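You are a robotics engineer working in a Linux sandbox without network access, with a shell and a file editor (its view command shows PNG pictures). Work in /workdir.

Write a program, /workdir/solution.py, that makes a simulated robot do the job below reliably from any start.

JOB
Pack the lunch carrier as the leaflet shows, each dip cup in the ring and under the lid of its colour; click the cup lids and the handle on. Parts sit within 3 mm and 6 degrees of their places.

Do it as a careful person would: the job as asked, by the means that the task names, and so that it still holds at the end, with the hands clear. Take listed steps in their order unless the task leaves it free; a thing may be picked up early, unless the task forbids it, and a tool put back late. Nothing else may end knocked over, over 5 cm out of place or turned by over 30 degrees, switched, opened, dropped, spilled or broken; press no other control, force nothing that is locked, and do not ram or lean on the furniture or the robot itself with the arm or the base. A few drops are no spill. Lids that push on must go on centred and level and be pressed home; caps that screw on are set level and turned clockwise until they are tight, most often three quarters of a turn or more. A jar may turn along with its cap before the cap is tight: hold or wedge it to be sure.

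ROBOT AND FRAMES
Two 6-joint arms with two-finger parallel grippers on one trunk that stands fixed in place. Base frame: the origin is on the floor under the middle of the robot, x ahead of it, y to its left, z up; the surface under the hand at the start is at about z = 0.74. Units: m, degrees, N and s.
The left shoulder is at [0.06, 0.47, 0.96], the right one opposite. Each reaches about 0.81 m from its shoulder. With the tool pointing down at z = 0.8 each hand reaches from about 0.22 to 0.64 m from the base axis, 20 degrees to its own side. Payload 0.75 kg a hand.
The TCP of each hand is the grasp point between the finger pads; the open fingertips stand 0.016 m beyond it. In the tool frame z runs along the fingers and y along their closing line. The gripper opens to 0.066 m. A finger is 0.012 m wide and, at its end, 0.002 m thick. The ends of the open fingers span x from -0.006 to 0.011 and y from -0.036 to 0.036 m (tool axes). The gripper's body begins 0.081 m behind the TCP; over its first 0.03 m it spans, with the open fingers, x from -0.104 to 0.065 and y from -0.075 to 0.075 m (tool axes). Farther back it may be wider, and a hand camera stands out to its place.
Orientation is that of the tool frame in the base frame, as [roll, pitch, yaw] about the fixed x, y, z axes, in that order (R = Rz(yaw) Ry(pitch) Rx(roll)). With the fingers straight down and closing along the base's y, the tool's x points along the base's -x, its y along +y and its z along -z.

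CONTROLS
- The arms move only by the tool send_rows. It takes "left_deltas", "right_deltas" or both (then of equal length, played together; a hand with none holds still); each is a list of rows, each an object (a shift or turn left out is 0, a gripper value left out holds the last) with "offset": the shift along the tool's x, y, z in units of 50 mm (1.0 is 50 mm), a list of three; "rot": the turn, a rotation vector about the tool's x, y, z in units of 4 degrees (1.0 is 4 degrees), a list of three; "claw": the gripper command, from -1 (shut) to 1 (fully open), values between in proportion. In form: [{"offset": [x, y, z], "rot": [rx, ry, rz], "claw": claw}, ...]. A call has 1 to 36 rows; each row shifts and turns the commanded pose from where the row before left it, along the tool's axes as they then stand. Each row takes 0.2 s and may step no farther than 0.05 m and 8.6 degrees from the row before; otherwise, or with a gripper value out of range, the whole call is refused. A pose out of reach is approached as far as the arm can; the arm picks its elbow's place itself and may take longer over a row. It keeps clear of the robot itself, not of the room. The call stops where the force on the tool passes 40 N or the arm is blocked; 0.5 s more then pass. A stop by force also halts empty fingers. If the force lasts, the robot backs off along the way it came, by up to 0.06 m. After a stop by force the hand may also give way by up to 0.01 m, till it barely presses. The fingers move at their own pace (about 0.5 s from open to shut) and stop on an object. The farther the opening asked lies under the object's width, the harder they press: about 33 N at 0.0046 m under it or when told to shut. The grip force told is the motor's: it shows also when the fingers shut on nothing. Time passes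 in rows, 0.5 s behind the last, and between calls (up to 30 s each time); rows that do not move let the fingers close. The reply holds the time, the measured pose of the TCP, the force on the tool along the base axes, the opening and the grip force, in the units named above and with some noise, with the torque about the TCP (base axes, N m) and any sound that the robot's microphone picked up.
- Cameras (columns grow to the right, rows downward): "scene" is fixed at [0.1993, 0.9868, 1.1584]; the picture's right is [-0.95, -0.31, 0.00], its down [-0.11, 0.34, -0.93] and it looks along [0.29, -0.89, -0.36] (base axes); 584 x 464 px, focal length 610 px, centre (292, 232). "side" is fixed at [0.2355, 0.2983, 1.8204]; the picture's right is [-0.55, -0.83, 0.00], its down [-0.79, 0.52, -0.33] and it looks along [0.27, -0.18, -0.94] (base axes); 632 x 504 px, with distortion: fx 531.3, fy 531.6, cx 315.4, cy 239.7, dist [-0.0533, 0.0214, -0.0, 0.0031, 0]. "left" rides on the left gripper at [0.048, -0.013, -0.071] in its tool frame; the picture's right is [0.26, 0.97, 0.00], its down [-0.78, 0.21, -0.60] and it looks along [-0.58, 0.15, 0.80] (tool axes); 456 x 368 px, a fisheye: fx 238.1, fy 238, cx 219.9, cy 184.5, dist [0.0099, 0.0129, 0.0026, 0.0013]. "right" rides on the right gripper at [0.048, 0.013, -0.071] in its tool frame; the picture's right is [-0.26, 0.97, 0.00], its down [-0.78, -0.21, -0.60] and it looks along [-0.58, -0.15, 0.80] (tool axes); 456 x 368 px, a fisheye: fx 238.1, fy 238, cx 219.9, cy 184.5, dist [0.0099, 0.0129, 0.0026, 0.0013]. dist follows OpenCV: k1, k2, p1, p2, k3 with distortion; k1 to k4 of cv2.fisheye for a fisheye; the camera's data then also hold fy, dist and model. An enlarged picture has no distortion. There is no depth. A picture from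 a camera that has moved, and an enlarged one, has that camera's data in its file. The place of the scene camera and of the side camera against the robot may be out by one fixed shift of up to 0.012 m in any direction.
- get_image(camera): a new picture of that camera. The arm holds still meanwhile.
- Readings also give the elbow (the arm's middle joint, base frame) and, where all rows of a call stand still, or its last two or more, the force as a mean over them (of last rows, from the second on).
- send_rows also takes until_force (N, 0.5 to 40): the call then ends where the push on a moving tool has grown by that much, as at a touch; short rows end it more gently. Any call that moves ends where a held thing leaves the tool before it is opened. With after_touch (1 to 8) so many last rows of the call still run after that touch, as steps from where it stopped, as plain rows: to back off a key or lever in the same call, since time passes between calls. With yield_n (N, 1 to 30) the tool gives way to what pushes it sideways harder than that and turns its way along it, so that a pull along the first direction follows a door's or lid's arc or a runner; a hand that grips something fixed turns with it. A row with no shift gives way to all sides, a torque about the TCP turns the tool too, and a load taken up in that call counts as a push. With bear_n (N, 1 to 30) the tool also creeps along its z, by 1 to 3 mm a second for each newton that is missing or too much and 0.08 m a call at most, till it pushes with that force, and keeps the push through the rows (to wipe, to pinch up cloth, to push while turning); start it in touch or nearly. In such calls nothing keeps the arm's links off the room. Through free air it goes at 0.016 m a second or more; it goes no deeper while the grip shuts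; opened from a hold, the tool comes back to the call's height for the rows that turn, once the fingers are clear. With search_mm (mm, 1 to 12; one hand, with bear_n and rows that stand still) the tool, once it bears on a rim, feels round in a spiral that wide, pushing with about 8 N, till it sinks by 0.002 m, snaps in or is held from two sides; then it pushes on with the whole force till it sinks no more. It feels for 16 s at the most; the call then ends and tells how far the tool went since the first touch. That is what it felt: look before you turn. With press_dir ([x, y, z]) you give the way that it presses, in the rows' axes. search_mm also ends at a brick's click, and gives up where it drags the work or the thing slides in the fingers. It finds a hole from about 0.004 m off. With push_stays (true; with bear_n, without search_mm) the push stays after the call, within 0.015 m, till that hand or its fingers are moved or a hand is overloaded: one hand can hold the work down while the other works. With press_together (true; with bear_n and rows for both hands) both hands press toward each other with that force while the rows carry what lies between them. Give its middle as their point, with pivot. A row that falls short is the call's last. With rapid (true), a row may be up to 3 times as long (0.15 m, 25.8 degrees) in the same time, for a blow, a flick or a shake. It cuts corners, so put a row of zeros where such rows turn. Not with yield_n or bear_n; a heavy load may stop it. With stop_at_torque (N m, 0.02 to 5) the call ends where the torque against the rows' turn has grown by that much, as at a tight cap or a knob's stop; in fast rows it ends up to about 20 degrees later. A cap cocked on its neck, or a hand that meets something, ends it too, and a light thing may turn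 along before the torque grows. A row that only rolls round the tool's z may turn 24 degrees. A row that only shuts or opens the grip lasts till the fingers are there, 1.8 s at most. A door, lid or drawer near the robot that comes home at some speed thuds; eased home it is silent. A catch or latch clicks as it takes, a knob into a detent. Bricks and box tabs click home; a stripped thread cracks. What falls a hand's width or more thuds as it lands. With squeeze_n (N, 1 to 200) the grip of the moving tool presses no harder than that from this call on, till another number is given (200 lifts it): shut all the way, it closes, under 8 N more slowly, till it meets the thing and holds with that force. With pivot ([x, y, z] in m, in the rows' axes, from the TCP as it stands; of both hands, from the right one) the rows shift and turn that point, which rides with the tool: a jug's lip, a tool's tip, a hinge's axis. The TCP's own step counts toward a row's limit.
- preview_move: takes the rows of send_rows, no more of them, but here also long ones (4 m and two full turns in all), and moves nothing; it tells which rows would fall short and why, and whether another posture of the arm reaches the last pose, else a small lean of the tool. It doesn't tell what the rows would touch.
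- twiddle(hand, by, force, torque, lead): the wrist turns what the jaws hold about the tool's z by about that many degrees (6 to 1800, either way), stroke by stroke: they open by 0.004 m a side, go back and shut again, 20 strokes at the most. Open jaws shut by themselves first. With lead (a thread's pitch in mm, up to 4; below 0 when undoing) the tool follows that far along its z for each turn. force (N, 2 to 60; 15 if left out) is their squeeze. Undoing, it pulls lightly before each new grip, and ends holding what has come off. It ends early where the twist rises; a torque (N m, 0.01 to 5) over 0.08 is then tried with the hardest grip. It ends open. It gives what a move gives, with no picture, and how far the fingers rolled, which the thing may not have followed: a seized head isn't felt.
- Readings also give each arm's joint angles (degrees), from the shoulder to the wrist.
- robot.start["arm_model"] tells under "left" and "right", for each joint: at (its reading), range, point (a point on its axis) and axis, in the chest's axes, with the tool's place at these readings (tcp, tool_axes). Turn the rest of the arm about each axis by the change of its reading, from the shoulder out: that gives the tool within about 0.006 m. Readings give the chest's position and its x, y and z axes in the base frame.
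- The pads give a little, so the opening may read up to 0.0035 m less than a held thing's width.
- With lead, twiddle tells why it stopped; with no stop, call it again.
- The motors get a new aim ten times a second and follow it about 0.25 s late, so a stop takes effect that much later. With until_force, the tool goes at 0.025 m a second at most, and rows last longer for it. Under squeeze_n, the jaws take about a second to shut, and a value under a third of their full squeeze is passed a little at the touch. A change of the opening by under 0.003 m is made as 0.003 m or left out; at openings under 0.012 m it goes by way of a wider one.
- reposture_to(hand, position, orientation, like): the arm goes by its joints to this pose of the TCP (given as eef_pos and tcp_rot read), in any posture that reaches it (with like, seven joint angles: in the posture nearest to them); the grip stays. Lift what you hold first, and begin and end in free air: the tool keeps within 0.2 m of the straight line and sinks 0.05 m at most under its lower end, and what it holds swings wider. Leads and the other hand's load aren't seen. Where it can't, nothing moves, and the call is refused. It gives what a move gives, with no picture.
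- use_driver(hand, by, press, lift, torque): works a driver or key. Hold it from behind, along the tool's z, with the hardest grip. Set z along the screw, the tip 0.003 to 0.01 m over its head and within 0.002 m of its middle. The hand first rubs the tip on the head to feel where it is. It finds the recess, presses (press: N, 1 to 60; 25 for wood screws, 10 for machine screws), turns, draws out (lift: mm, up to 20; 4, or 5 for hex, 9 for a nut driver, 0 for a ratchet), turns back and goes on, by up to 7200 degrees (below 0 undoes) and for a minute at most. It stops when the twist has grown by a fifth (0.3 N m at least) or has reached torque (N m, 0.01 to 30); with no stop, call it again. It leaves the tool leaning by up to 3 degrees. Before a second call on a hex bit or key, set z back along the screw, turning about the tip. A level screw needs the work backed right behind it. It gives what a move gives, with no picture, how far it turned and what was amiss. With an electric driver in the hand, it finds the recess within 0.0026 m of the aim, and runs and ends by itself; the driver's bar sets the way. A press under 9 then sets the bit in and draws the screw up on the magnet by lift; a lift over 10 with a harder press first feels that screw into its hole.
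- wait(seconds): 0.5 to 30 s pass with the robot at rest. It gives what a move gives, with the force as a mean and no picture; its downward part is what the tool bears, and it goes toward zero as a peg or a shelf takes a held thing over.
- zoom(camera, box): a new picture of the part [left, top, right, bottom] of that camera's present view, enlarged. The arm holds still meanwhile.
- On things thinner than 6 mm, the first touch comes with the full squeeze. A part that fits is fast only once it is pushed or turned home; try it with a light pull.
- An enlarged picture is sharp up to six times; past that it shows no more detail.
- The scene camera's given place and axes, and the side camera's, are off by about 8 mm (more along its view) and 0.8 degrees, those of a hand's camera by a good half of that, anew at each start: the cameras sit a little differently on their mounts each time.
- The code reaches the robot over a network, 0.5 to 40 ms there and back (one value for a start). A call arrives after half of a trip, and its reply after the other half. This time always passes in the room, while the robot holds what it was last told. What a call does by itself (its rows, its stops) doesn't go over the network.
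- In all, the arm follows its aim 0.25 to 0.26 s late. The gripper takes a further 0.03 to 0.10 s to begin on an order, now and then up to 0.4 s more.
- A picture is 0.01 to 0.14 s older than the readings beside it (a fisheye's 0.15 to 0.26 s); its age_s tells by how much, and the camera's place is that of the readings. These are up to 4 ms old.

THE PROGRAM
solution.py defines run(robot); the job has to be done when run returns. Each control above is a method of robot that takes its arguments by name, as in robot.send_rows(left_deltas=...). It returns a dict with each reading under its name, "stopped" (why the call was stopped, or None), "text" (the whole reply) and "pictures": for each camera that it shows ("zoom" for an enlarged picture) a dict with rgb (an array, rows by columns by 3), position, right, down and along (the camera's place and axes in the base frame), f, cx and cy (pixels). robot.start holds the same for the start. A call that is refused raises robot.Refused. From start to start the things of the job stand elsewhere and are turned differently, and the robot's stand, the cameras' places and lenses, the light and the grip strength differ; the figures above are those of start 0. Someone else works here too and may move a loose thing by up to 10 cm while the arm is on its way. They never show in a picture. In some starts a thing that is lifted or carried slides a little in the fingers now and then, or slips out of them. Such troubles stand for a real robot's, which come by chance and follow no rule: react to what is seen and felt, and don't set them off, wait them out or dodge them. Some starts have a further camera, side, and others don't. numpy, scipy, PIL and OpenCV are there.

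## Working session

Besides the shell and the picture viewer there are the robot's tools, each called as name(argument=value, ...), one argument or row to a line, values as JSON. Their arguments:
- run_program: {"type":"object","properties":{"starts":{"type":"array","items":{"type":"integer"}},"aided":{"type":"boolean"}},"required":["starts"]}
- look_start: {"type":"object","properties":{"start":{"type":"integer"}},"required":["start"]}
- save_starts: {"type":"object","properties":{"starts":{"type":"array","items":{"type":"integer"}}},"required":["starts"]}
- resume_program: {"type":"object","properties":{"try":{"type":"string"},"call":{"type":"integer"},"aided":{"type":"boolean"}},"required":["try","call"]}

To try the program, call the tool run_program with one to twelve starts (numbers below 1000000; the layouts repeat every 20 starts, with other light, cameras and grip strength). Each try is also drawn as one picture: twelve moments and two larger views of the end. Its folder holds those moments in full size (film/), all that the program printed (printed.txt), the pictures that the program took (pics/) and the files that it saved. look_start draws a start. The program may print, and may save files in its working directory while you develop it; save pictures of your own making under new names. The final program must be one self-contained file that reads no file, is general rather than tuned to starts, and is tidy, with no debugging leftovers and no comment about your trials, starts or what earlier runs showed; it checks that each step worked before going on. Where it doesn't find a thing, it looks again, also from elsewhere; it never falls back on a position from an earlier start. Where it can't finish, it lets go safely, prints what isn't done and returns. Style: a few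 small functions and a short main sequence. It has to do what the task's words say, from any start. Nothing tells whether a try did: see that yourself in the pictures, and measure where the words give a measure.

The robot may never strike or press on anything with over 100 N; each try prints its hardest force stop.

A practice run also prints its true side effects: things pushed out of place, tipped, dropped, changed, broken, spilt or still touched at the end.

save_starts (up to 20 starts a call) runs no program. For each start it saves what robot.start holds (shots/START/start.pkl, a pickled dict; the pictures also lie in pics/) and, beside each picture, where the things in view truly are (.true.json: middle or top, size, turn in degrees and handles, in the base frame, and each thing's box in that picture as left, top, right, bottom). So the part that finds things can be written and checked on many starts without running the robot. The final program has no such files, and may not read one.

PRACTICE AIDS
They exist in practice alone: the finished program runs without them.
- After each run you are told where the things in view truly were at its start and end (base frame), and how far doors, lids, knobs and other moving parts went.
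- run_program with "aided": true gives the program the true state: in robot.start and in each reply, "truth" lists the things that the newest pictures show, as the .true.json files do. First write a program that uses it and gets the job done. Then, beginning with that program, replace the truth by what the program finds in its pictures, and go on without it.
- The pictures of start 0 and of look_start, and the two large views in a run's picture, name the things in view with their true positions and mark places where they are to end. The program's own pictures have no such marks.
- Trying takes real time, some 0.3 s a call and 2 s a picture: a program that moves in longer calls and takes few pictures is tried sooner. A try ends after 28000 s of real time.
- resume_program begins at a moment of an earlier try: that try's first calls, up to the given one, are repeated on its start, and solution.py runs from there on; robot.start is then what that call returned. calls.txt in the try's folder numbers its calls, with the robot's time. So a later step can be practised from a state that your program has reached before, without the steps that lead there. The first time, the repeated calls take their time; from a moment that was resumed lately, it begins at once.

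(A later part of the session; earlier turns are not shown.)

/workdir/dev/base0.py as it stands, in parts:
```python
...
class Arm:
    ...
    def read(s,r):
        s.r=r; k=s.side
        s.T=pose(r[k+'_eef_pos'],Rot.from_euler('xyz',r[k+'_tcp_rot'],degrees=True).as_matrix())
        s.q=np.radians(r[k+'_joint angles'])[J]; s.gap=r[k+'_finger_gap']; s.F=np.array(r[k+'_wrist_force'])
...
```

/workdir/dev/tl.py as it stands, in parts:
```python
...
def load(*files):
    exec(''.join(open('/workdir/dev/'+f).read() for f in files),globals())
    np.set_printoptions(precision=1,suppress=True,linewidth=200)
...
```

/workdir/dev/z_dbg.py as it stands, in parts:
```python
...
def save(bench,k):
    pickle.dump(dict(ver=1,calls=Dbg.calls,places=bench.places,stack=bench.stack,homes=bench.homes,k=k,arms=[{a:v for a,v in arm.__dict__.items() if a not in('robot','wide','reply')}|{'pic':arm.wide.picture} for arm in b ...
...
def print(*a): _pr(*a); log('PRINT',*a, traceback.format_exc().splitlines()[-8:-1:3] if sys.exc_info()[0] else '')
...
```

run_program(
  starts=[108,109,110,111,112,113,114,115,116,117,118,119],
  aided=false,
)

```text
start 108: the program ran to its end; ended at 1051 s after 710 calls; force stops 0; side effects: none; picture: runs/054_start108/film.png
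truly, at the start (base frame, m): carrier frame middle [0.441, 0.147, 0.824], turned -108.0 degrees; blue rice tin middle [0.35, 0.48, 0.769], turned -90.0 degrees; red adobo tin middle [0.527, 0.44, 0.769], turned 1.0 degrees; yellow dip tin middle [0.35, -0.095, 0.769], turned -90.0 degrees; red dip cup middle [0.57, 0.303, 0.757], turned -5.0 degrees; yellow dip cup middle [0.285, 0.357, 0.757], turned -38.0 degrees; green dip cup middle [0.464, 0.313, 0.757], turned 39.0 degrees; carrier lid middle [0.51, -0.09, 0.759], turned -90.0 degrees; red cup lid middle [0.363, 0.358, 0.749], turned 91.0 degrees; yellow cup lid middle [0.497, -0.191, 0.749], turned 7.0 degrees; green cup lid middle [0.555, -0.215, 0.749], turned -90.0 degrees; carrier handle middle [0.375, -0.24, 0.775], turned 0.0 degrees; carrier lid tray middle [0.43, -0.14, 0.748], turned -90.0 degrees; rice and adobo tray middle [0.43, 0.43, 0.746], turned -90.0 degrees
truly, at the end (base frame, m): carrier frame middle [0.31, 0.129, 0.824], turned 5.0 degrees; blue rice tin middle [0.31, 0.129, 0.772], turned -175.0 degrees; red adobo tin middle [0.31, 0.129, 0.817], turned 5.0 degrees; yellow dip tin middle [0.309, 0.129, 0.862], turned -175.0 degrees; red dip cup middle [0.338, 0.148, 0.858], turned 60.0 degrees; yellow dip cup middle [0.312, 0.094, 0.858], turned -159.0 degrees; green dip cup middle [0.279, 0.142, 0.858], turned 179.0 degrees; carrier lid middle [0.31, 0.128, 0.897], turned -45.0 degrees; red cup lid middle [0.338, 0.148, 0.871], turned -116.0 degrees; yellow cup lid middle [0.312, 0.094, 0.871], turned 170.0 degrees; green cup lid middle [0.279, 0.142, 0.871], turned 64.0 degrees; carrier handle middle [0.31, 0.129, 0.922], turned 5.0 degrees; rice and adobo tray middle [0.432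, 0.43, 0.746], turned -90.0 degrees; carrier lid tray middle [0.429, -0.14, 0.748], turned -90.0 degrees
Trouble: the left arm stopped: stopped in row 3 (left hand): the held thing left the tool; the commanded pose is now the measured one.
Trouble: the lid does not slip into place.
The carrier is packed.

start 109: the program ran to its end; ended at 1023 s after 706 calls; force stops 1, the hardest at 40 N; side effects: none; picture: runs/054_start109/film.png
truly, at the start (base frame, m): carrier frame middle [0.495, 0.129, 0.824], turned -177.0 degrees; blue rice tin middle [0.4, 0.48, 0.769], turned -90.0 degrees; red adobo tin middle [0.56, 0.48, 0.769], turned -90.0 degrees; yellow dip tin middle [0.4, -0.095, 0.769], turned -90.0 degrees; red dip cup middle [0.556, 0.348, 0.757], turned 36.0 degrees; yellow dip cup middle [0.355, 0.32, 0.757], turned -162.0 degrees; green dip cup middle [0.481, 0.24, 0.754], turned 134.0 degrees; carrier lid middle [0.56, -0.09, 0.759], turned -90.0 degrees; red cup lid middle [0.447, 0.335, 0.749], turned -90.0 degrees; yellow cup lid middle [0.545, -0.238, 0.749], turned -90.0 degrees; green cup lid middle [0.605, -0.215, 0.749], turned -90.0 degrees; carrier handle middle [0.425, -0.24, 0.775], turned 0.0 degrees; carrier lid tray middle [0.48, -0.14, 0.748], turned -90.0 degrees; rice and adobo tray middle [0.48, 0.43, 0.746], turned -90.0 degrees
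truly, at the end (base frame, m): carrier frame middle [0.351, 0.114, 0.824], turned -179.0 degrees; blue rice tin middle [0.351, 0.114, 0.772], turned -178.0 degrees; red adobo tin middle [0.351, 0.114, 0.817], turned -179.0 degrees; yellow dip tin middle [0.352, 0.114, 0.862], turned 1.0 degrees; red dip cup middle [0.323, 0.096, 0.858], turned -102.0 degrees; yellow dip cup middle [0.351, 0.147, 0.858], turned -46.0 degrees; green dip cup middle [0.381, 0.098, 0.858], turned 148.0 degrees; carrier lid middle [0.351, 0.114, 0.897], turned -56.0 degrees; red cup lid middle [0.323, 0.096, 0.871], turned 46.0 degrees; yellow cup lid middle [0.351, 0.147, 0.871], turned 78.0 degrees; green cup lid middle [0.381, 0.098, 0.871], turned 136.0 degrees; carrier handle middle [0.351, 0.114, 0.922], turned 1.0 degrees; rice and adobo tray middle [0.484, 0.431, 0.746], turned -90.0 degrees; carrier lid tray middle [0.479, -0.14, 0.748], turned -90.0 degrees
Trouble: the green cap has moved.
Trouble: the lid does not sit well.
The carrier is packed.

start 110: the program ran to its end; ended at 997 s after 673 calls; force stops 0; side effects: none; picture: runs/054_start110/film.png
truly, at the start (base frame, m): carrier frame middle [0.482, 0.206, 0.824], turned 161.0 degrees; blue rice tin middle [0.4, 0.53, 0.769], turned -90.0 degrees; red adobo tin middle [0.56, 0.53, 0.769], turned -90.0 degrees; yellow dip tin middle [0.4, -0.045, 0.769], turned -90.0 degrees; red dip cup middle [0.606, 0.362, 0.757], turned 10.0 degrees; yellow dip cup middle [0.34, 0.399, 0.757], turned -44.0 degrees; green dip cup middle [0.518, 0.4, 0.757], turned 8.0 degrees; carrier lid middle [0.56, -0.04, 0.759], turned -90.0 degrees; red cup lid middle [0.447, 0.385, 0.749], turned -90.0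 degrees; yellow cup lid middle [0.545, -0.188, 0.749], turned -90.0 degrees; green cup lid middle [0.605, -0.214, 0.749], turned -143.0 degrees; carrier handle middle [0.425, -0.19, 0.775], turned 0.0 degrees; rice and adobo tray middle [0.48, 0.48, 0.746], turned -90.0 degrees; carrier lid tray middle [0.48, -0.09, 0.748], turned -90.0 degrees; lunch carrier leaflet middle [0.768, 0.176, 0.873], turned -88.0 degrees
truly, at the end (base frame, m): carrier frame middle [0.352, 0.165, 0.824], turned -179.0 degrees; blue rice tin middle [0.352, 0.165, 0.772], turned -178.0 degrees; red adobo tin middle [0.352, 0.165, 0.817], turned -178.0 degrees; yellow dip tin middle [0.352, 0.164, 0.862], turned -178.0 degrees; red dip cup middle [0.382, 0.182, 0.858], turned 40.0 degrees; yellow dip cup middle [0.354, 0.13, 0.858], turned -120.0 degrees; green dip cup middle [0.323, 0.18, 0.858], turned 167.0 degrees; carrier lid middle [0.353, 0.164, 0.897], turned -103.0 degrees; red cup lid middle [0.382, 0.182, 0.871], turned 47.0 degrees; yellow cup lid middle [0.354, 0.13, 0.871], turned -142.0 degrees; green cup lid middle [0.323, 0.18, 0.871], turned 75.0 degrees; carrier handle middle [0.352, 0.165, 0.922], turned 2.0 degrees; rice and adobo tray middle [0.484, 0.48, 0.746], turned -90.0 degrees
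Trouble: the fingers missed the yellow cap.
Trouble: the fingers missed the green cap.
The carrier is packed.

start 111: the program ran to its end; ended at 920 s after 631 calls; force stops 0; side effects: none; picture: runs/054_start111/film.png
truly, at the start (base frame, m): carrier frame middle [0.434, 0.233, 0.824], turned -3.0 degrees; blue rice tin middle [0.35, 0.53, 0.769], turned -90.0 degrees; red adobo tin middle [0.51, 0.53, 0.769], turned -90.0 degrees; yellow dip tin middle [0.35, -0.045, 0.769], turned -90.0 degrees; red dip cup middle [0.514, 0.378, 0.757], turned 176.0 degrees; yellow dip cup middle [0.31, 0.398, 0.757], turned 135.0 degrees; green dip cup middle [0.465, 0.385, 0.757], turned -90.0 degrees; carrier lid middle [0.51, -0.04, 0.759], turned -90.0 degrees; red cup lid middle [0.401, 0.359, 0.749], turned 71.0 degrees; yellow cup lid middle [0.445, -0.279, 0.745], turned 2.0 degrees; green cup lid middle [0.563, -0.142, 0.749], turned 5.0 degrees; carrier handle middle [0.375, -0.19, 0.775], turned 0.0 degrees; carrier lid tray middle [0.43, -0.09, 0.748], turned -90.0 degrees; rice and adobo tray middle [0.43, 0.48, 0.746], turned -90.0 degrees; lunch carrier leaflet middle [0.724, 0.18, 0.873], turned -87.0 degrees
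truly, at the end (base frame, m): carrier frame middle [0.301, 0.178, 0.824], turned 1.0 degrees; blue rice tin middle [0.301, 0.178, 0.772], turned -179.0 degrees; red adobo tin middle [0.301, 0.178, 0.817], turned -179.0 degrees; yellow dip tin middle [0.301, 0.178, 0.862], turned -179.0 degrees; red dip cup middle [0.33, 0.195, 0.858], turned -160.0 degrees; yellow dip cup middle [0.302, 0.143, 0.858], turned 67.0 degrees; green dip cup middle [0.271, 0.193, 0.858], turned 59.0 degrees; carrier lid middle [0.301, 0.177, 0.897], turned -85.0 degrees; red cup lid middle [0.33, 0.195, 0.871], turned 25.0 degrees; yellow cup lid middle [0.302, 0.143, 0.871], turned -27.0 degrees; green cup lid middle [0.271, 0.193, 0.871], turned 21.0 degrees; carrier handle middle [0.301, 0.178, 0.922], turned 1.0 degrees; rice and adobo tray middle [0.432, 0.479, 0.746], turned -90.0 degrees
Trouble: the yellow cup has moved.
The carrier is packed.

start 112: the program ran to its end; ended at 937 s after 634 calls; force stops 0; side effects: none; picture: runs/054_start112/film.png
truly, at the start (base frame, m): carrier frame middle [0.576, 0.058, 0.824], turned -19.0 degrees; blue rice tin middle [0.45, 0.38, 0.769], turned -90.0 degrees; red adobo tin middle [0.61, 0.38, 0.769], turned -90.0 degrees; yellow dip tin middle [0.45, -0.195, 0.769], turned -90.0 degrees; red dip cup middle [0.649, 0.258, 0.757], turned 17.0 degrees; yellow dip cup middle [0.408, 0.212, 0.757], turned 56.0 degrees; green dip cup middle [0.565, 0.235, 0.757], turned -90.0 degrees; carrier lid middle [0.592, -0.217, 0.759], turned 0.0 degrees; red cup lid middle [0.509, 0.201, 0.749], turned -86.0 degrees; yellow cup lid middle [0.595, -0.338, 0.749], turned -90.0 degrees; green cup lid middle [0.655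, -0.315, 0.749], turned -90.0 degrees; carrier handle middle [0.475, -0.34, 0.775], turned 0.0 degrees; carrier lid tray middle [0.53, -0.24, 0.748], turned -90.0 degrees; rice and adobo tray middle [0.53, 0.33, 0.746], turned -90.0 degrees
truly, at the end (base frame, m): carrier frame middle [0.397, 0.059, 0.824], turned 1.0 degrees; blue rice tin middle [0.397, 0.058, 0.772], turned -179.0 degrees; red adobo tin middle [0.397, 0.058, 0.817], turned -178.0 degrees; yellow dip tin middle [0.398, 0.057, 0.862], turned 1.0 degrees; red dip cup middle [0.369, 0.039, 0.858], turned -135.0 degrees; yellow dip cup middle [0.397, 0.091, 0.858], turned 166.0 degrees; green dip cup middle [0.428, 0.041, 0.858], turned -95.0 degrees; carrier lid middle [0.398, 0.057, 0.897], turned 61.0 degrees; red cup lid middle [0.369, 0.039, 0.871], turned -163.0 degrees; yellow cup lid middle [0.397, 0.091, 0.871], turned -178.0 degrees; green cup lid middle [0.428, 0.041, 0.871], turned -15.0 degrees; carrier handle middle [0.397, 0.059, 0.922], turned 1.0 degrees; rice and adobo tray middle [0.528, 0.331, 0.746], turned -90.0 degrees; carrier lid tray middle [0.53, -0.24, 0.748], turned -90.0 degrees
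Trouble: the green cap has moved.
The carrier is packed.

start 113: the program ran to its end; ended at 975 s after 629 calls; force stops 0; side effects: none; picture: runs/054_start113/film.png
truly, at the start (base frame, m): carrier frame middle [0.437, 0.11, 0.824], turned 0.0 degrees; blue rice tin middle [0.4, 0.48, 0.769], turned -90.0 degrees; red adobo tin middle [0.56, 0.48, 0.769], turned -90.0 degrees; yellow dip tin middle [0.4, -0.095, 0.769], turned -90.0 degrees; red dip cup middle [0.615, 0.295, 0.757], turned -10.0 degrees; yellow dip cup middle [0.359, 0.303, 0.757], turned -171.0 degrees; green dip cup middle [0.435, 0.25, 0.754], turned -4.0 degrees; carrier lid middle [0.56, -0.09, 0.759], turned -90.0 degrees; red cup lid middle [0.441, 0.353, 0.749], turned 17.0 degrees; yellow cup lid middle [0.545, -0.238, 0.749], turned -90.0 degrees; green cup lid middle [0.622, -0.224, 0.749], turned 51.0 degrees; carrier handle middle [0.362, -0.225, 0.755], turned 180.0 degrees; carrier lid tray middle [0.48, -0.14, 0.748], turned -90.0 degrees
truly, at the end (base frame, m): carrier frame middle [0.361, 0.106, 0.824], turned 1.0 degrees; blue rice tin middle [0.361, 0.106, 0.772], turned -179.0 degrees; red adobo tin middle [0.361, 0.106, 0.817], turned -179.0 degrees; yellow dip tin middle [0.36, 0.106, 0.862], turned 1.0 degrees; red dip cup middle [0.332, 0.088, 0.858], turned -106.0 degrees; yellow dip cup middle [0.359, 0.139, 0.858], turned -16.0 degrees; green dip cup middle [0.39, 0.089, 0.858], turned 11.0 degrees; carrier lid middle [0.359, 0.106, 0.897], turned -59.0 degrees; red cup lid middle [0.332, 0.088, 0.871], turned 155.0 degrees; yellow cup lid middle [0.359, 0.139, 0.871], turned -165.0 degrees; green cup lid middle [0.39,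 0.089, 0.871], turned -114.0 degrees; carrier handle middle [0.361, 0.106, 0.922], turned -179.0 degrees; rice and adobo tray middle [0.48, 0.43, 0.746], turned -90.0 degrees; carrier lid tray middle [0.48, -0.14, 0.748], turned -90.0 degrees
Trouble: the yellow cap has moved.
The carrier is packed.

start 114: the program ran to its end; ended at 1075 s after 733 calls; force stops 0; side effects: none; picture: runs/054_start114/film.png
truly, at the start (base frame, m): carrier frame middle [0.512, 0.129, 0.824], turned 17.0 degrees; blue rice tin middle [0.361, 0.509, 0.769], turned 69.0 degrees; red adobo tin middle [0.561, 0.47, 0.769], turned -179.0 degrees; yellow dip tin middle [0.4, -0.095, 0.769], turned -90.0 degrees; red dip cup middle [0.593, 0.366, 0.757], turned 12.0 degrees; yellow dip cup middle [0.332, 0.329, 0.757], turned -64.0 degrees; green dip cup middle [0.493, 0.341, 0.757], turned -90.0 degrees; carrier lid middle [0.56, -0.09, 0.759], turned -90.0 degrees; red cup lid middle [0.412, 0.365, 0.749], turned -82.0 degrees; yellow cup lid middle [0.563, -0.261, 0.749], turned 111.0 degrees; green cup lid middle [0.618, -0.231, 0.749], turned -168.0 degrees; carrier handle middle [0.403, -0.219, 0.753], turned -170.0 degrees; carrier lid tray middle [0.48, -0.14, 0.748], turned -90.0 degrees; rice and adobo tray middle [0.458, 0.436, 0.746], turned -90.0 degrees
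truly, at the end (base frame, m): carrier frame middle [0.34, 0.116, 0.824], turned -2.0 degrees; blue rice tin middle [0.34, 0.116, 0.772], turned -2.0 degrees; red adobo tin middle [0.34, 0.116, 0.817], turned 178.0 degrees; yellow dip tin middle [0.34, 0.116, 0.862], turned -2.0 degrees; red dip cup middle [0.311, 0.099, 0.858], turned -173.0 degrees; yellow dip cup middle [0.342, 0.149, 0.858], turned 29.0 degrees; green dip cup middle [0.37, 0.097, 0.858], turned -115.0 degrees; carrier lid middle [0.34, 0.117, 0.897], turned -58.0 degrees; red cup lid middle [0.311, 0.099, 0.871], turned 51.0 degrees; yellow cup lid middle [0.342, 0.149, 0.871], turned 152.0 degrees; green cup lid middle [0.37, 0.097, 0.871], turned -95.0 degrees; carrier handle middle [0.34, 0.116, 0.922], turned 178.0 degrees; rice and adobo tray middle [0.458, 0.435, 0.746], turned -90.0 degrees; carrier lid tray middle [0.48, -0.141, 0.748], turned -90.0 degrees
Trouble: the left arm stopped: stopped in row 3 (left hand): the held thing left the tool; the commanded pose is now the measured one.
Trouble: the left arm stopped: stopped in row 6 (left hand): the held thing left the tool; the commanded pose is now the measured one.
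Trouble: the fingers missed the red cup.
The carrier is packed.

start 115: the program ran to its end; ended at 934 s after 635 calls; force stops 0; side effects: none; picture: runs/054_start115/film.png
truly, at the start (base frame, m): carrier frame middle [0.409, 0.072, 0.824], turned 16.0 degrees; blue rice tin middle [0.35, 0.43, 0.769], turned -90.0 degrees; red adobo tin middle [0.51, 0.43, 0.769], turned -90.0 degrees; yellow dip tin middle [0.35, -0.145, 0.769], turned -90.0 degrees; red dip cup middle [0.548, 0.3, 0.757], turned -29.0 degrees; yellow dip cup middle [0.33, 0.285, 0.757], turned -90.0 degrees; green dip cup middle [0.465, 0.285, 0.757], turned -90.0 degrees; carrier lid middle [0.51, -0.14, 0.759], turned -90.0 degrees; red cup lid middle [0.397, 0.285, 0.749], turned -90.0 degrees; yellow cup lid middle [0.5, -0.365, 0.745], turned -63.0 degrees; green cup lid middle [0.553, -0.28, 0.749], turned -102.0 degrees; carrier handle middle [0.379, -0.298, 0.755], turned 110.0 degrees; carrier lid tray middle [0.43, -0.19, 0.748], turned -90.0 degrees; rice and adobo tray middle [0.43, 0.38, 0.746], turned -90.0 degrees; lunch carrier leaflet middle [0.721, 0.098, 0.873], turned -91.0 degrees
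truly, at the end (base frame, m): carrier frame middle [0.302, 0.083, 0.824], turned 0.0 degrees; blue rice tin middle [0.302, 0.083, 0.772], turned -180.0 degrees; red adobo tin middle [0.302, 0.083, 0.817], turned -180.0 degrees; yellow dip tin middle [0.303, 0.083, 0.862], turned 0.0 degrees; red dip cup middle [0.274, 0.065, 0.858], turned 171.0 degrees; yellow dip cup middle [0.303, 0.116, 0.858], turned 19.0 degrees; green dip cup middle [0.332, 0.065, 0.858], turned -103.0 degrees; carrier lid middle [0.302, 0.084, 0.897], turned -59.0 degrees; red cup lid middle [0.274, 0.065, 0.871], turned -121.0 degrees; yellow cup lid middle [0.303, 0.116, 0.871], turned -73.0 degrees; green cup lid middle [0.332, 0.065, 0.871], turned -163.0 degrees; carrier handle middle [0.302, 0.083, 0.922], turned 180.0 degrees; rice and adobo tray middle [0.43, 0.38, 0.746], turned -90.0 degrees; carrier lid tray middle [0.43, -0.19, 0.748], turned -90.0 degrees
The carrier is packed.

start 116: the program ran to its end; ended at 901 s after 612 calls; force stops 0; side effects: none; picture: runs/054_start116/film.png
truly, at the start (base frame, m): carrier frame middle [0.455, 0.089, 0.824], turned 102.0 degrees; blue rice tin middle [0.45, 0.43, 0.769], turned -90.0 degrees; red adobo tin middle [0.61, 0.43, 0.769], turned -90.0 degrees; yellow dip tin middle [0.45, -0.145, 0.769], turned -90.0 degrees; red dip cup middle [0.654, 0.274, 0.757], turned -110.0 degrees; yellow dip cup middle [0.43, 0.285, 0.757], turned -90.0 degrees; green dip cup middle [0.565, 0.285, 0.757], turned -90.0 degrees; carrier lid middle [0.61, -0.14, 0.759], turned -90.0 degrees; red cup lid middle [0.497, 0.285, 0.749], turned -90.0 degrees; yellow cup lid middle [0.546, -0.371, 0.745], turned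 178.0 degrees; green cup lid middle [0.641, -0.296, 0.749], turned 156.0 degrees; carrier handle middle [0.475, -0.29, 0.775], turned 0.0 degrees; carrier lid tray middle [0.53, -0.19, 0.748], turned -90.0 degrees; rice and adobo tray middle [0.53, 0.38, 0.746], turned -90.0 degrees
truly, at the end (base frame, m): carrier frame middle [0.401, 0.06, 0.824], turned 180.0 degrees; blue rice tin middle [0.401, 0.06, 0.772], turned 180.0 degrees; red adobo tin middle [0.401, 0.06, 0.817], turned -180.0 degrees; yellow dip tin middle [0.401, 0.061, 0.862], turned 0.0 degrees; red dip cup middle [0.372, 0.043, 0.858], turned 119.0 degrees; yellow dip cup middle [0.401, 0.094, 0.858], turned 27.0 degrees; green dip cup middle [0.431, 0.044, 0.858], turned -116.0 degrees; carrier lid middle [0.401, 0.061, 0.897], turned -57.0 degrees; red cup lid middle [0.372, 0.043, 0.871], turned -121.0 degrees; yellow cup lid middle [0.401, 0.094, 0.871], turned 76.0 degrees; green cup lid middle [0.431, 0.044, 0.871], turned -167.0 degrees; carrier handle middle [0.401, 0.06, 0.922], turned 0.0 degrees; rice and adobo tray middle [0.53, 0.38, 0.746], turned -90.0 degrees; carrier lid tray middle [0.53, -0.19, 0.748], turned -90.0 degrees
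Trouble: the right arm stopped: stopped in row 6 (right hand): the held thing left the tool; the commanded pose is now the measured one.
The carrier is packed.

start 117: the program ran to its end; ended at 978 s after 641 calls; force stops 0; side effects: none; picture: runs/054_start117/film.png
truly, at the start (base frame, m): carrier frame middle [0.502, 0.078, 0.824], turned 87.0 degrees; blue rice tin middle [0.35, 0.43, 0.769], turned -90.0 degrees; red adobo tin middle [0.51, 0.43, 0.769], turned -90.0 degrees; yellow dip tin middle [0.35, -0.145, 0.769], turned -90.0 degrees; red dip cup middle [0.562, 0.259, 0.757], turned 136.0 degrees; yellow dip cup middle [0.33, 0.285, 0.757], turned -90.0 degrees; green dip cup middle [0.457, 0.269, 0.757], turned -87.0 degrees; carrier lid middle [0.51, -0.14, 0.759], turned -90.0 degrees; red cup lid middle [0.396, 0.255, 0.749], turned -41.0 degrees; yellow cup lid middle [0.502, -0.263, 0.749], turned -22.0 degrees; green cup lid middle [0.576, -0.27, 0.749], turned 108.0 degrees; carrier handle middle [0.375, -0.29, 0.775], turned 0.0 degrees; carrier lid tray middle [0.43, -0.19, 0.748], turned -90.0 degrees; rice and adobo tray middle [0.43, 0.38, 0.746], turned -90.0 degrees; lunch carrier leaflet middle [0.72, 0.094, 0.873], turned -90.0 degrees
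truly, at the end (base frame, m): carrier frame middle [0.306, 0.074, 0.824], turned -176.0 degrees; blue rice tin middle [0.306, 0.074, 0.772], turned -175.0 degrees; red adobo tin middle [0.306, 0.074, 0.817], turned -175.0 degrees; yellow dip tin middle [0.306, 0.075, 0.862], turned 5.0 degrees; red dip cup middle [0.278, 0.055, 0.858], turned 26.0 degrees; yellow dip cup middle [0.303, 0.108, 0.858], turned 27.0 degrees; green dip cup middle [0.337, 0.06, 0.858], turned -93.0 degrees; carrier lid middle [0.306, 0.074, 0.897], turned -54.0 degrees; red cup lid middle [0.278, 0.055, 0.871], turned -78.0 degrees; yellow cup lid middle [0.303, 0.108, 0.871], turned 55.0 degrees; green cup lid middle [0.337, 0.06, 0.871], turned -70.0 degrees; carrier handle middle [0.306, 0.074, 0.922], turned 4.0 degrees; rice and adobo tray middle [0.43, 0.38, 0.746], turned -90.0 degrees; carrier lid tray middle [0.43, -0.192, 0.748], turned -91.0 degrees
Trouble: the right arm stopped: stopped in row 6 (right hand): the held thing left the tool; the commanded pose is now the measured one.
The carrier is packed.

start 118: the program ran to its end; ended at 952 s after 631 calls; force stops 0; side effects: none; picture: runs/054_start118/film.png
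truly, at the start (base frame, m): carrier frame middle [0.371, 0.036, 0.824], turned 81.0 degrees; blue rice tin middle [0.35, 0.38, 0.769], turned -90.0 degrees; red adobo tin middle [0.51, 0.38, 0.769], turned -90.0 degrees; yellow dip tin middle [0.35, -0.195, 0.769], turned -90.0 degrees; red dip cup middle [0.569, 0.221, 0.757], turned 5.0 degrees; yellow dip cup middle [0.33, 0.235, 0.757], turned -90.0 degrees; green dip cup middle [0.465, 0.235, 0.757], turned -90.0 degrees; carrier lid middle [0.5, -0.184, 0.759], turned 80.0 degrees; red cup lid middle [0.397, 0.235, 0.749], turned -90.0 degrees; yellow cup lid middle [0.526, -0.424, 0.745], turned 98.0 degrees; green cup lid middle [0.555, -0.315, 0.749], turned -90.0 degrees; carrier handle middle [0.325, -0.359, 0.773], turned -136.0 degrees; carrier lid tray middle [0.43, -0.24, 0.748], turned -90.0 degrees; rice and adobo tray middle [0.43, 0.33, 0.746], turned -90.0 degrees; lunch carrier leaflet middle [0.714, 0.055, 0.873], turned -91.0 degrees
truly, at the end (base frame, m): carrier frame middle [0.308, 0.03, 0.824], turned -178.0 degrees; blue rice tin middle [0.308, 0.03, 0.772], turned -178.0 degrees; red adobo tin middle [0.308, 0.03, 0.817], turned -178.0 degrees; yellow dip tin middle [0.307, 0.03, 0.862], turned 2.0 degrees; red dip cup middle [0.279, 0.011, 0.858], turned -122.0 degrees; yellow dip cup middle [0.306, 0.064, 0.858], turned 26.0 degrees; green dip cup middle [0.338, 0.014, 0.858], turned -90.0 degrees; carrier lid middle [0.307, 0.029, 0.897], turned 107.0 degrees; red cup lid middle [0.279, 0.011, 0.871], turned -104.0 degrees; yellow cup lid middle [0.306, 0.064, 0.871], turned 10.0 degrees; green cup lid middle [0.338, 0.014, 0.871], turned -116.0 degrees; carrier handle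 middle [0.308, 0.03, 0.922], turned 2.0 degrees; rice and adobo tray middle [0.431, 0.328, 0.746], turned -90.0 degrees; carrier lid tray middle [0.43, -0.24, 0.748], turned -90.0 degrees
Trouble: the yellow cup has moved.
The carrier is packed.

start 119: the program ran to its end; ended at 923 s after 627 calls; force stops 0; side effects: none; picture: runs/054_start119/film.png
truly, at the start (base frame, m): carrier frame middle [0.463, 0.194, 0.824], turned 142.0 degrees; blue rice tin middle [0.35, 0.53, 0.769], turned -90.0 degrees; red adobo tin middle [0.51, 0.53, 0.769], turned -90.0 degrees; yellow dip tin middle [0.35, -0.045, 0.769], turned -90.0 degrees; red dip cup middle [0.558, 0.39, 0.757], turned -58.0 degrees; yellow dip cup middle [0.291, 0.399, 0.757], turned 162.0 degrees; green dip cup middle [0.465, 0.385, 0.757], turned -90.0 degrees; carrier lid middle [0.51, -0.04, 0.759], turned -90.0 degrees; red cup lid middle [0.383, 0.354, 0.749], turned 1.0 degrees; yellow cup lid middle [0.518, -0.142, 0.749], turned 18.0 degrees; green cup lid middle [0.563, -0.213, 0.749], turned -64.0 degrees; carrier handle middle [0.351, -0.165, 0.753], turned 175.0 degrees; carrier lid tray middle [0.43, -0.09, 0.748], turned -90.0 degrees; rice and adobo tray middle [0.43, 0.48, 0.746], turned -90.0 degrees; lunch carrier leaflet middle [0.724, 0.184, 0.873], turned -88.0 degrees
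truly, at the end (base frame, m): carrier frame middle [0.316, 0.178, 0.824], turned -176.0 degrees; blue rice tin middle [0.316, 0.178, 0.772], turned -176.0 degrees; red adobo tin middle [0.317, 0.178, 0.817], turned -176.0 degrees; yellow dip tin middle [0.316, 0.177, 0.862], turned -176.0 degrees; red dip cup middle [0.344, 0.195, 0.858], turned -19.0 degrees; yellow dip cup middle [0.319, 0.142, 0.858], turned 56.0 degrees; green dip cup middle [0.285, 0.191, 0.858], turned 53.0 degrees; carrier lid middle [0.317, 0.176, 0.897], turned -84.0 degrees; red cup lid middle [0.344, 0.195, 0.871], turned -40.0 degrees; yellow cup lid middle [0.319, 0.142, 0.871], turned -159.0 degrees; green cup lid middle [0.285, 0.191, 0.871], turned -176.0 degrees; carrier handle middle [0.316, 0.178, 0.922], turned -176.0 degrees; rice and adobo tray middle [0.432, 0.479, 0.746], turned -90.0 degrees; carrier lid tray middle [0.432, -0.09, 0.748], turned -90.0 degrees
The carrier is packed.
```

```bash
cd /workdir; cmp solution.py dev/bak054/solution.py && echo same; ls runs/054_start109 | head -20; ls runs/054_start109/film; ls runs/054_start109/pics | wc -l; head -5 runs/054_start109/calls.txt | cut -c1-300; grep -n -i "snap\|click\|thud\|stopped" runs/054_start109/calls.txt | cut -c1-300; cat dev/chk.py
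```

```text
same
calls.txt
film
film.png
pics
printed.txt
solution.py
00_0s.png
01_35s.png
02_73s.png
03_119s.png
04_169s.png
05_258s.png
06_330s.png
07_457s.png
08_630s.png
09_781s.png
10_918s.png
11_1023s.png
408
1 0.9 s reposture_to
2 3.6 s send_rows
3 4.3 s send_rows
4 5.0 s reposture_to
5 6.2 s send_rows
"""chk.py RUNPREFIX : judge ends from the saved truth"""
import sys,glob,re,os
for d in sorted(glob.glob(f'/workdir/runs/{sys.argv[1]}*')):
    print(os.path.basename(d),os.listdir(d)[:0],end=' ')
    if os.path.exists(d+'/log.txt'):
        L=open(d+'/log.txt').read()
        print('snaps',len(re.findall('HEARD.*snap',L)),'other',[l[:50] for l in re.findall('HEARD (.*)',L) if 'snap' not in l],'stops',L.count('STOPPED'),'short',L.count('SHORT'),'err',L.count('ERROR'))
```

View /workdir/runs/054_start109/film.png

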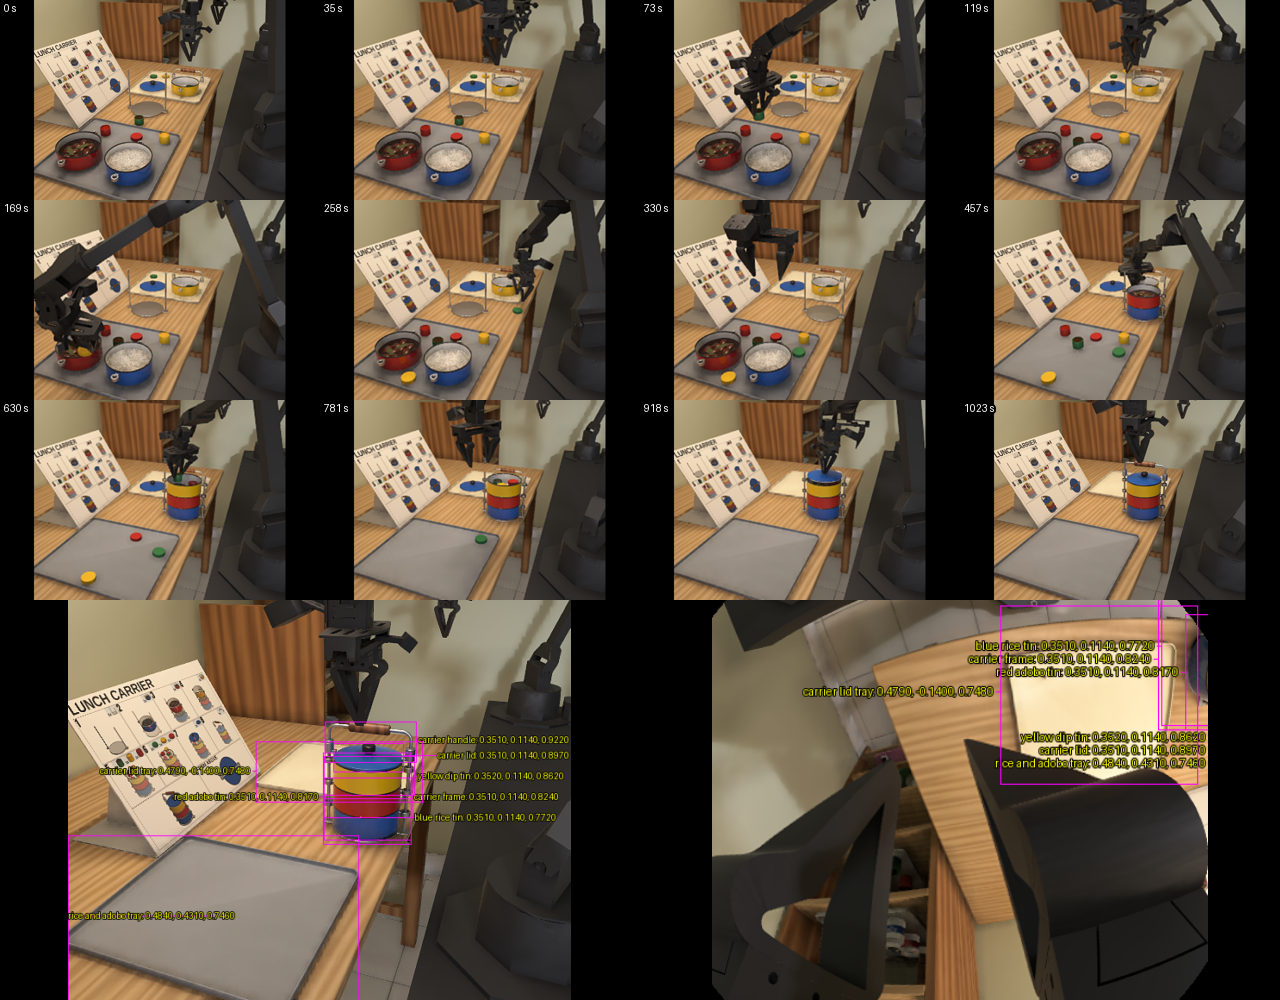

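```bash
cd /workdir
cat > /tmp/meas.py <<'E'
import numpy as np
# x, y, z, turn at the end of run 054: frame, blue, red, yellow, cups r y g, lid, caps r y g, handle
D={
108:"310 129 824 5;310 129 772 -175;310 129 817 5;309 129 862 -175;338 148 858;312 94 858;279 142 858;310 128 897;338 148 871;312 94 871;279 142 871;310 129 922 5",
109:"351 114 824 -179;351 114 772 -178;351 114 817 -179;352 114 862 1;323 96 858;351 147 858;381 98 858;351 114 897;323 96 871;351 147 871;381 98 871;351 114 922 1",
110:"352 165 824 -179;352 165 772 -178;352 165 817 -178;352 164 862 -178;382 182 858;354 130 858;323 180 858;353 164 897;382 182 871;354 130 871;323 180 871;352 165 922 2",
111:"301 178 824 1;301 178 772 -179;301 178 817 -179;301 178 862 -179;330 195 858;302 143 858;271 193 858;301 177 897;330 195 871;302 143 871;271 193 871;301 178 922 1",
112:"397 59 824 1;397 58 772 -179;397 58 817 -178;398 57 862 1;369 39 858;397 91 858;428 41 858;398 57 897;369 39 871;397 91 871;428 41 871;397 59 922 1",
113:"361 106 824 1;361 106 772 -179;361 106 817 -179;360 106 862 1;332 88 858;359 139 858;390 89 858;359 106 897;332 88 871;359 139 871;390 89 871;361 106 922 -179",
114:"340 116 824 -2;340 116 772 -2;340 116 817 178;340 116 862 -2;311 99 858;342 149 858;370 97 858;340 117 897;311 99 871;342 149 871;370 97 871;340 116 922 178",
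115:"302 83 824 0;302 83 772 -180;302 83 817 -180;303 83 862 0;274 65 858;303 116 858;332 65 858;302 84 897;274 65 871;303 116 871;332 65 871;302 83 922 180",
116:"401 60 824 180;401 60 772 180;401 60 817 -180;401 61 862 0;372 43 858;401 94 858;431 44 858;401 61 897;372 43 871;401 94 871;431 44 871;401 60 922 0",
117:"306 74 824 -176;306 74 772 -175;306 74 817 -175;306 75 862 5;278 55 858;303 108 858;337 60 858;306 74 897;278 55 871;303 108 871;337 60 871;306 74 922 4",
118:"308 30 824 -178;308 30 772 -178;308 30 817 -178;307 30 862 2;279 11 858;306 64 858;338 14 858;307 29 897;279 11 871;306 64 871;338 14 871;308 30 922 2",
119:"316 178 824 -176;316 178 772 -176;317 178 817 -176;316 177 862 -176;344 195 858;319 142 858;285 191 858;317 176 897;344 195 871;319 142 871;285 191 871;316 178 922 -176"}
for s,t in D.items():
    P=[np.array(p.split(),float) for p in t.split(';')]
    F,Y=P[0],P[3]
    d=lambda a,b:np.linalg.norm(a[:2]-b[:2])
    ring=[Y[:2]+33.7*np.array([np.cos(np.radians(Y[3]+a)),np.sin(np.radians(Y[3]+a))]) for a in (210,90,330)]
    print(s,'tins/frame %.1f'%max(d(P[k],F) for k in(1,2,3)),'lid/frame %.1f lid/tin %.1f'%(d(P[7],F),d(P[7],Y)),'handle %.1f'%d(P[11],F),
      'cups/ring %.1f'%max(d(P[4+k],ring[k]) for k in range(3)),'caps/cups %.1f'%max(d(P[8+k],P[4+k]) for k in range(3)),
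      'turn %.0f'%max(abs((P[k][3]-F[3]+90)%180-90) for k in(1,2,3,11)),'z',[int(p[2]) for p in P]==[824,772,817,862,858,858,858,897,871,871,871,922])
E
python /tmp/meas.py; ls runs/054_start109/pics | tail -60 | tr '\n' ' '; cat mont.py; tail -5 runs/054_start109/calls.txt
```

```text
108 tins/frame 1.0 lid/frame 1.0 lid/tin 1.4 handle 0.0 cups/ring 1.4 caps/cups 0.0 turn 0 z True
109 tins/frame 1.0 lid/frame 0.0 lid/tin 1.0 handle 0.0 cups/ring 0.8 caps/cups 0.0 turn 1 z True
110 tins/frame 1.0 lid/frame 1.4 lid/tin 1.0 handle 0.0 cups/ring 1.4 caps/cups 0.0 turn 1 z True
111 tins/frame 0.0 lid/frame 1.0 lid/tin 1.0 handle 0.0 cups/ring 1.4 caps/cups 0.0 turn 0 z True
112 tins/frame 2.2 lid/frame 2.2 lid/tin 0.0 handle 0.0 cups/ring 0.7 caps/cups 0.0 turn 1 z True
113 tins/frame 1.0 lid/frame 2.0 lid/tin 1.0 handle 0.0 cups/ring 1.1 caps/cups 0.0 turn 0 z True
114 tins/frame 0.0 lid/frame 1.0 lid/tin 1.0 handle 0.0 cups/ring 1.8 caps/cups 0.0 turn 0 z True
115 tins/frame 1.0 lid/frame 1.0 lid/tin 1.4 handle 0.0 cups/ring 1.2 caps/cups 0.0 turn 0 z True
116 tins/frame 1.0 lid/frame 1.0 lid/tin 0.0 handle 0.0 cups/ring 1.2 caps/cups 0.0 turn 0 z True
117 tins/frame 1.0 lid/frame 0.0 lid/tin 1.0 handle 0.0 cups/ring 0.9 caps/cups 0.0 turn 1 z True
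118 tins/frame 1.0 lid/frame 1.4 lid/tin 1.0 handle 0.0 cups/ring 1.3 caps/cups 0.0 turn 0 z True
119 tins/frame 1.0 lid/frame 2.2 lid/tin 1.4 handle 0.0 cups/ring 1.5 caps/cups 0.0 turn 0 z True
633_zoom.json 633_zoom.png 646_zoom.json 646_zoom.png 647_zoom.json 647_zoom.png 648_zoom.json 648_zoom.png 650_zoom.json 650_zoom.png 652_zoom.json 652_zoom.png 654_zoom.json 654_zoom.png 658_zoom.json 658_zoom.png 661_zoom.json 661_zoom.png 670_zoom.json 670_zoom.png 673_zoom.json 673_zoom.png 685_zoom.json 685_zoom.png 686_zoom.json 686_zoom.png 687_zoom.json 687_zoom.png 689_zoom.json 689_zoom.png 692_zoom.json 692_zoom.png 694_zoom.json 694_zoom.png 697_zoom.json 697_zoom.png 705_zoom.json 705_zoom.png 708_zoom.json 708_zoom.png 721_zoom.json 721_zoom.png 722_zoom.json 722_zoom.png 723_zoom.json 723_zoom.png 726_zoom.json 726_zoom.png 728_zoom.json 728_zoom.png 730_zoom.json 730_zoom.png 733_zoom.json 733_zoom.png 736_zoom.json 736_zoom.png 739_zoom.json 739_zoom.png 746_zoom.json 746_zoom.png import sys
from PIL import Image, ImageDraw
def mont(files,out,cols=3,scale=1.0):
    ims=[Image.open(f).convert('RGB') for f in files]
    w=int(max(i.width for i in ims)*scale); h=int(max(i.height for i in ims)*scale)
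    W=Image.new('RGB',(w*min(cols,len(ims)),h*((len(ims)+cols-1)//cols)))
    for k,(i,f) in enumerate(zip(ims,files)):
        i=i.resize((int(i.width*scale),int(i.height*scale)),Image.LANCZOS)
        ImageDraw.Draw(i).text((3,3),f.split('/')[-1][:-4],fill=(255,255,0))
        W.paste(i,(k%cols*w,k//cols*h))
    W.save(out)
if __name__=='__main__':
    mont(sys.argv[3:],'/tmp/m.png',int(sys.argv[1]),float(sys.argv[2]))
702 1015.8 s send_rows
703 1017.5 s send_rows
704 1021.7 s send_rows
705 1022.4 s reposture_to
706 1023.2 s reposture_to
```

```bash
cd /workdir; cat > /tmp/rings.py <<'E'
import glob,json,numpy as np,cv2
from PIL import Image,ImageDraw
exec(open('/tmp/meas.py').read().split('for s,t')[0])
W=Image.new('RGB',(6*250,6*210))
for n,(s,t) in enumerate(D.items()):
    P=[np.array(p.split(),float)/1000 for p in t.split(';')]
    rows=[]
    for f in sorted(glob.glob(f'runs/054_start{s}/pics/*zoom.json')):
        j=json.load(open(f)); 
        p,a=np.array(j['position']),np.array(j['along'])
        im=np.float32(Image.open(f[:-4]+'png').convert('RGB'))
        R=np.array([j['right'],j['down'],j['along']])
        def px(q):
            l=R@(q-p); return np.array([l[0]/l[2]*j['f']+j['cx'],l[1]/l[2]*j['f']+j['cy']]),l[2]
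        u=[px(np.r_[P[4+k][:2],0.86]) for k in range(3)]
        inside=sum(0<=x[0][0]<im.shape[1] and 0<=x[0][1]<im.shape[0] and x[1]>0 for x in u)
        rows.append((f,inside,np.linalg.norm(p-P[3][:3]),a[2]))
    near=[k for k,r in enumerate(rows) if r[1]>=1 and r[2]<0.19 and k>len(rows)*0.45]
    ring=[k for k in range(near[0]) if rows[k][1]==3 and rows[k][3]<-0.85][-1]
    run=[k for k in near]
    # last close picture before the long gap in which the lid is fetched
    last=[k for k in near if all(rows[m][2]>=0.19 or rows[m][1]==0 for m in range(k+1,min(k+5,len(rows))))]
    last=[k for k in last if k<len(rows)-14][-1]
    lidview=[k for k in range(last+1,len(rows)) if rows[k][1]==3][:3]
    for c,k in enumerate((ring,last,lidview[1])):
        im=Image.open(rows[k][0][:-4]+'png').convert('RGB'); im.thumbnail((250,210))
        ImageDraw.Draw(im).text((3,3),f'{s} {rows[k][0].split("/")[-1][:3]}',fill=(255,255,255))
        W.paste(im,((n%2*3+c)*250,n//2*210))
W.save('/tmp/rings054.png')
E
python /tmp/rings.py; python mont.py 4 0.62 $(for s in $(seq 108 119); do ls runs/054_start$s/film/11_*; done); cp /tmp/m.png /tmp/ends054.png
```

```text
Traceback (most recent call last):
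  File "/tmp/rings.py", line 19, in <module>
    ring=[k for k in range(near[0]) if rows[k][1]==3 and rows[k][3]<-0.85][-1]
         ~~~~~~~~~~~~~~~~~~~~~~~~~~~~~~~~~~~~~~~~~~~~~~~~~~~~~~~~~~~~~~~~~^^^^
IndexError: list index out of range
```

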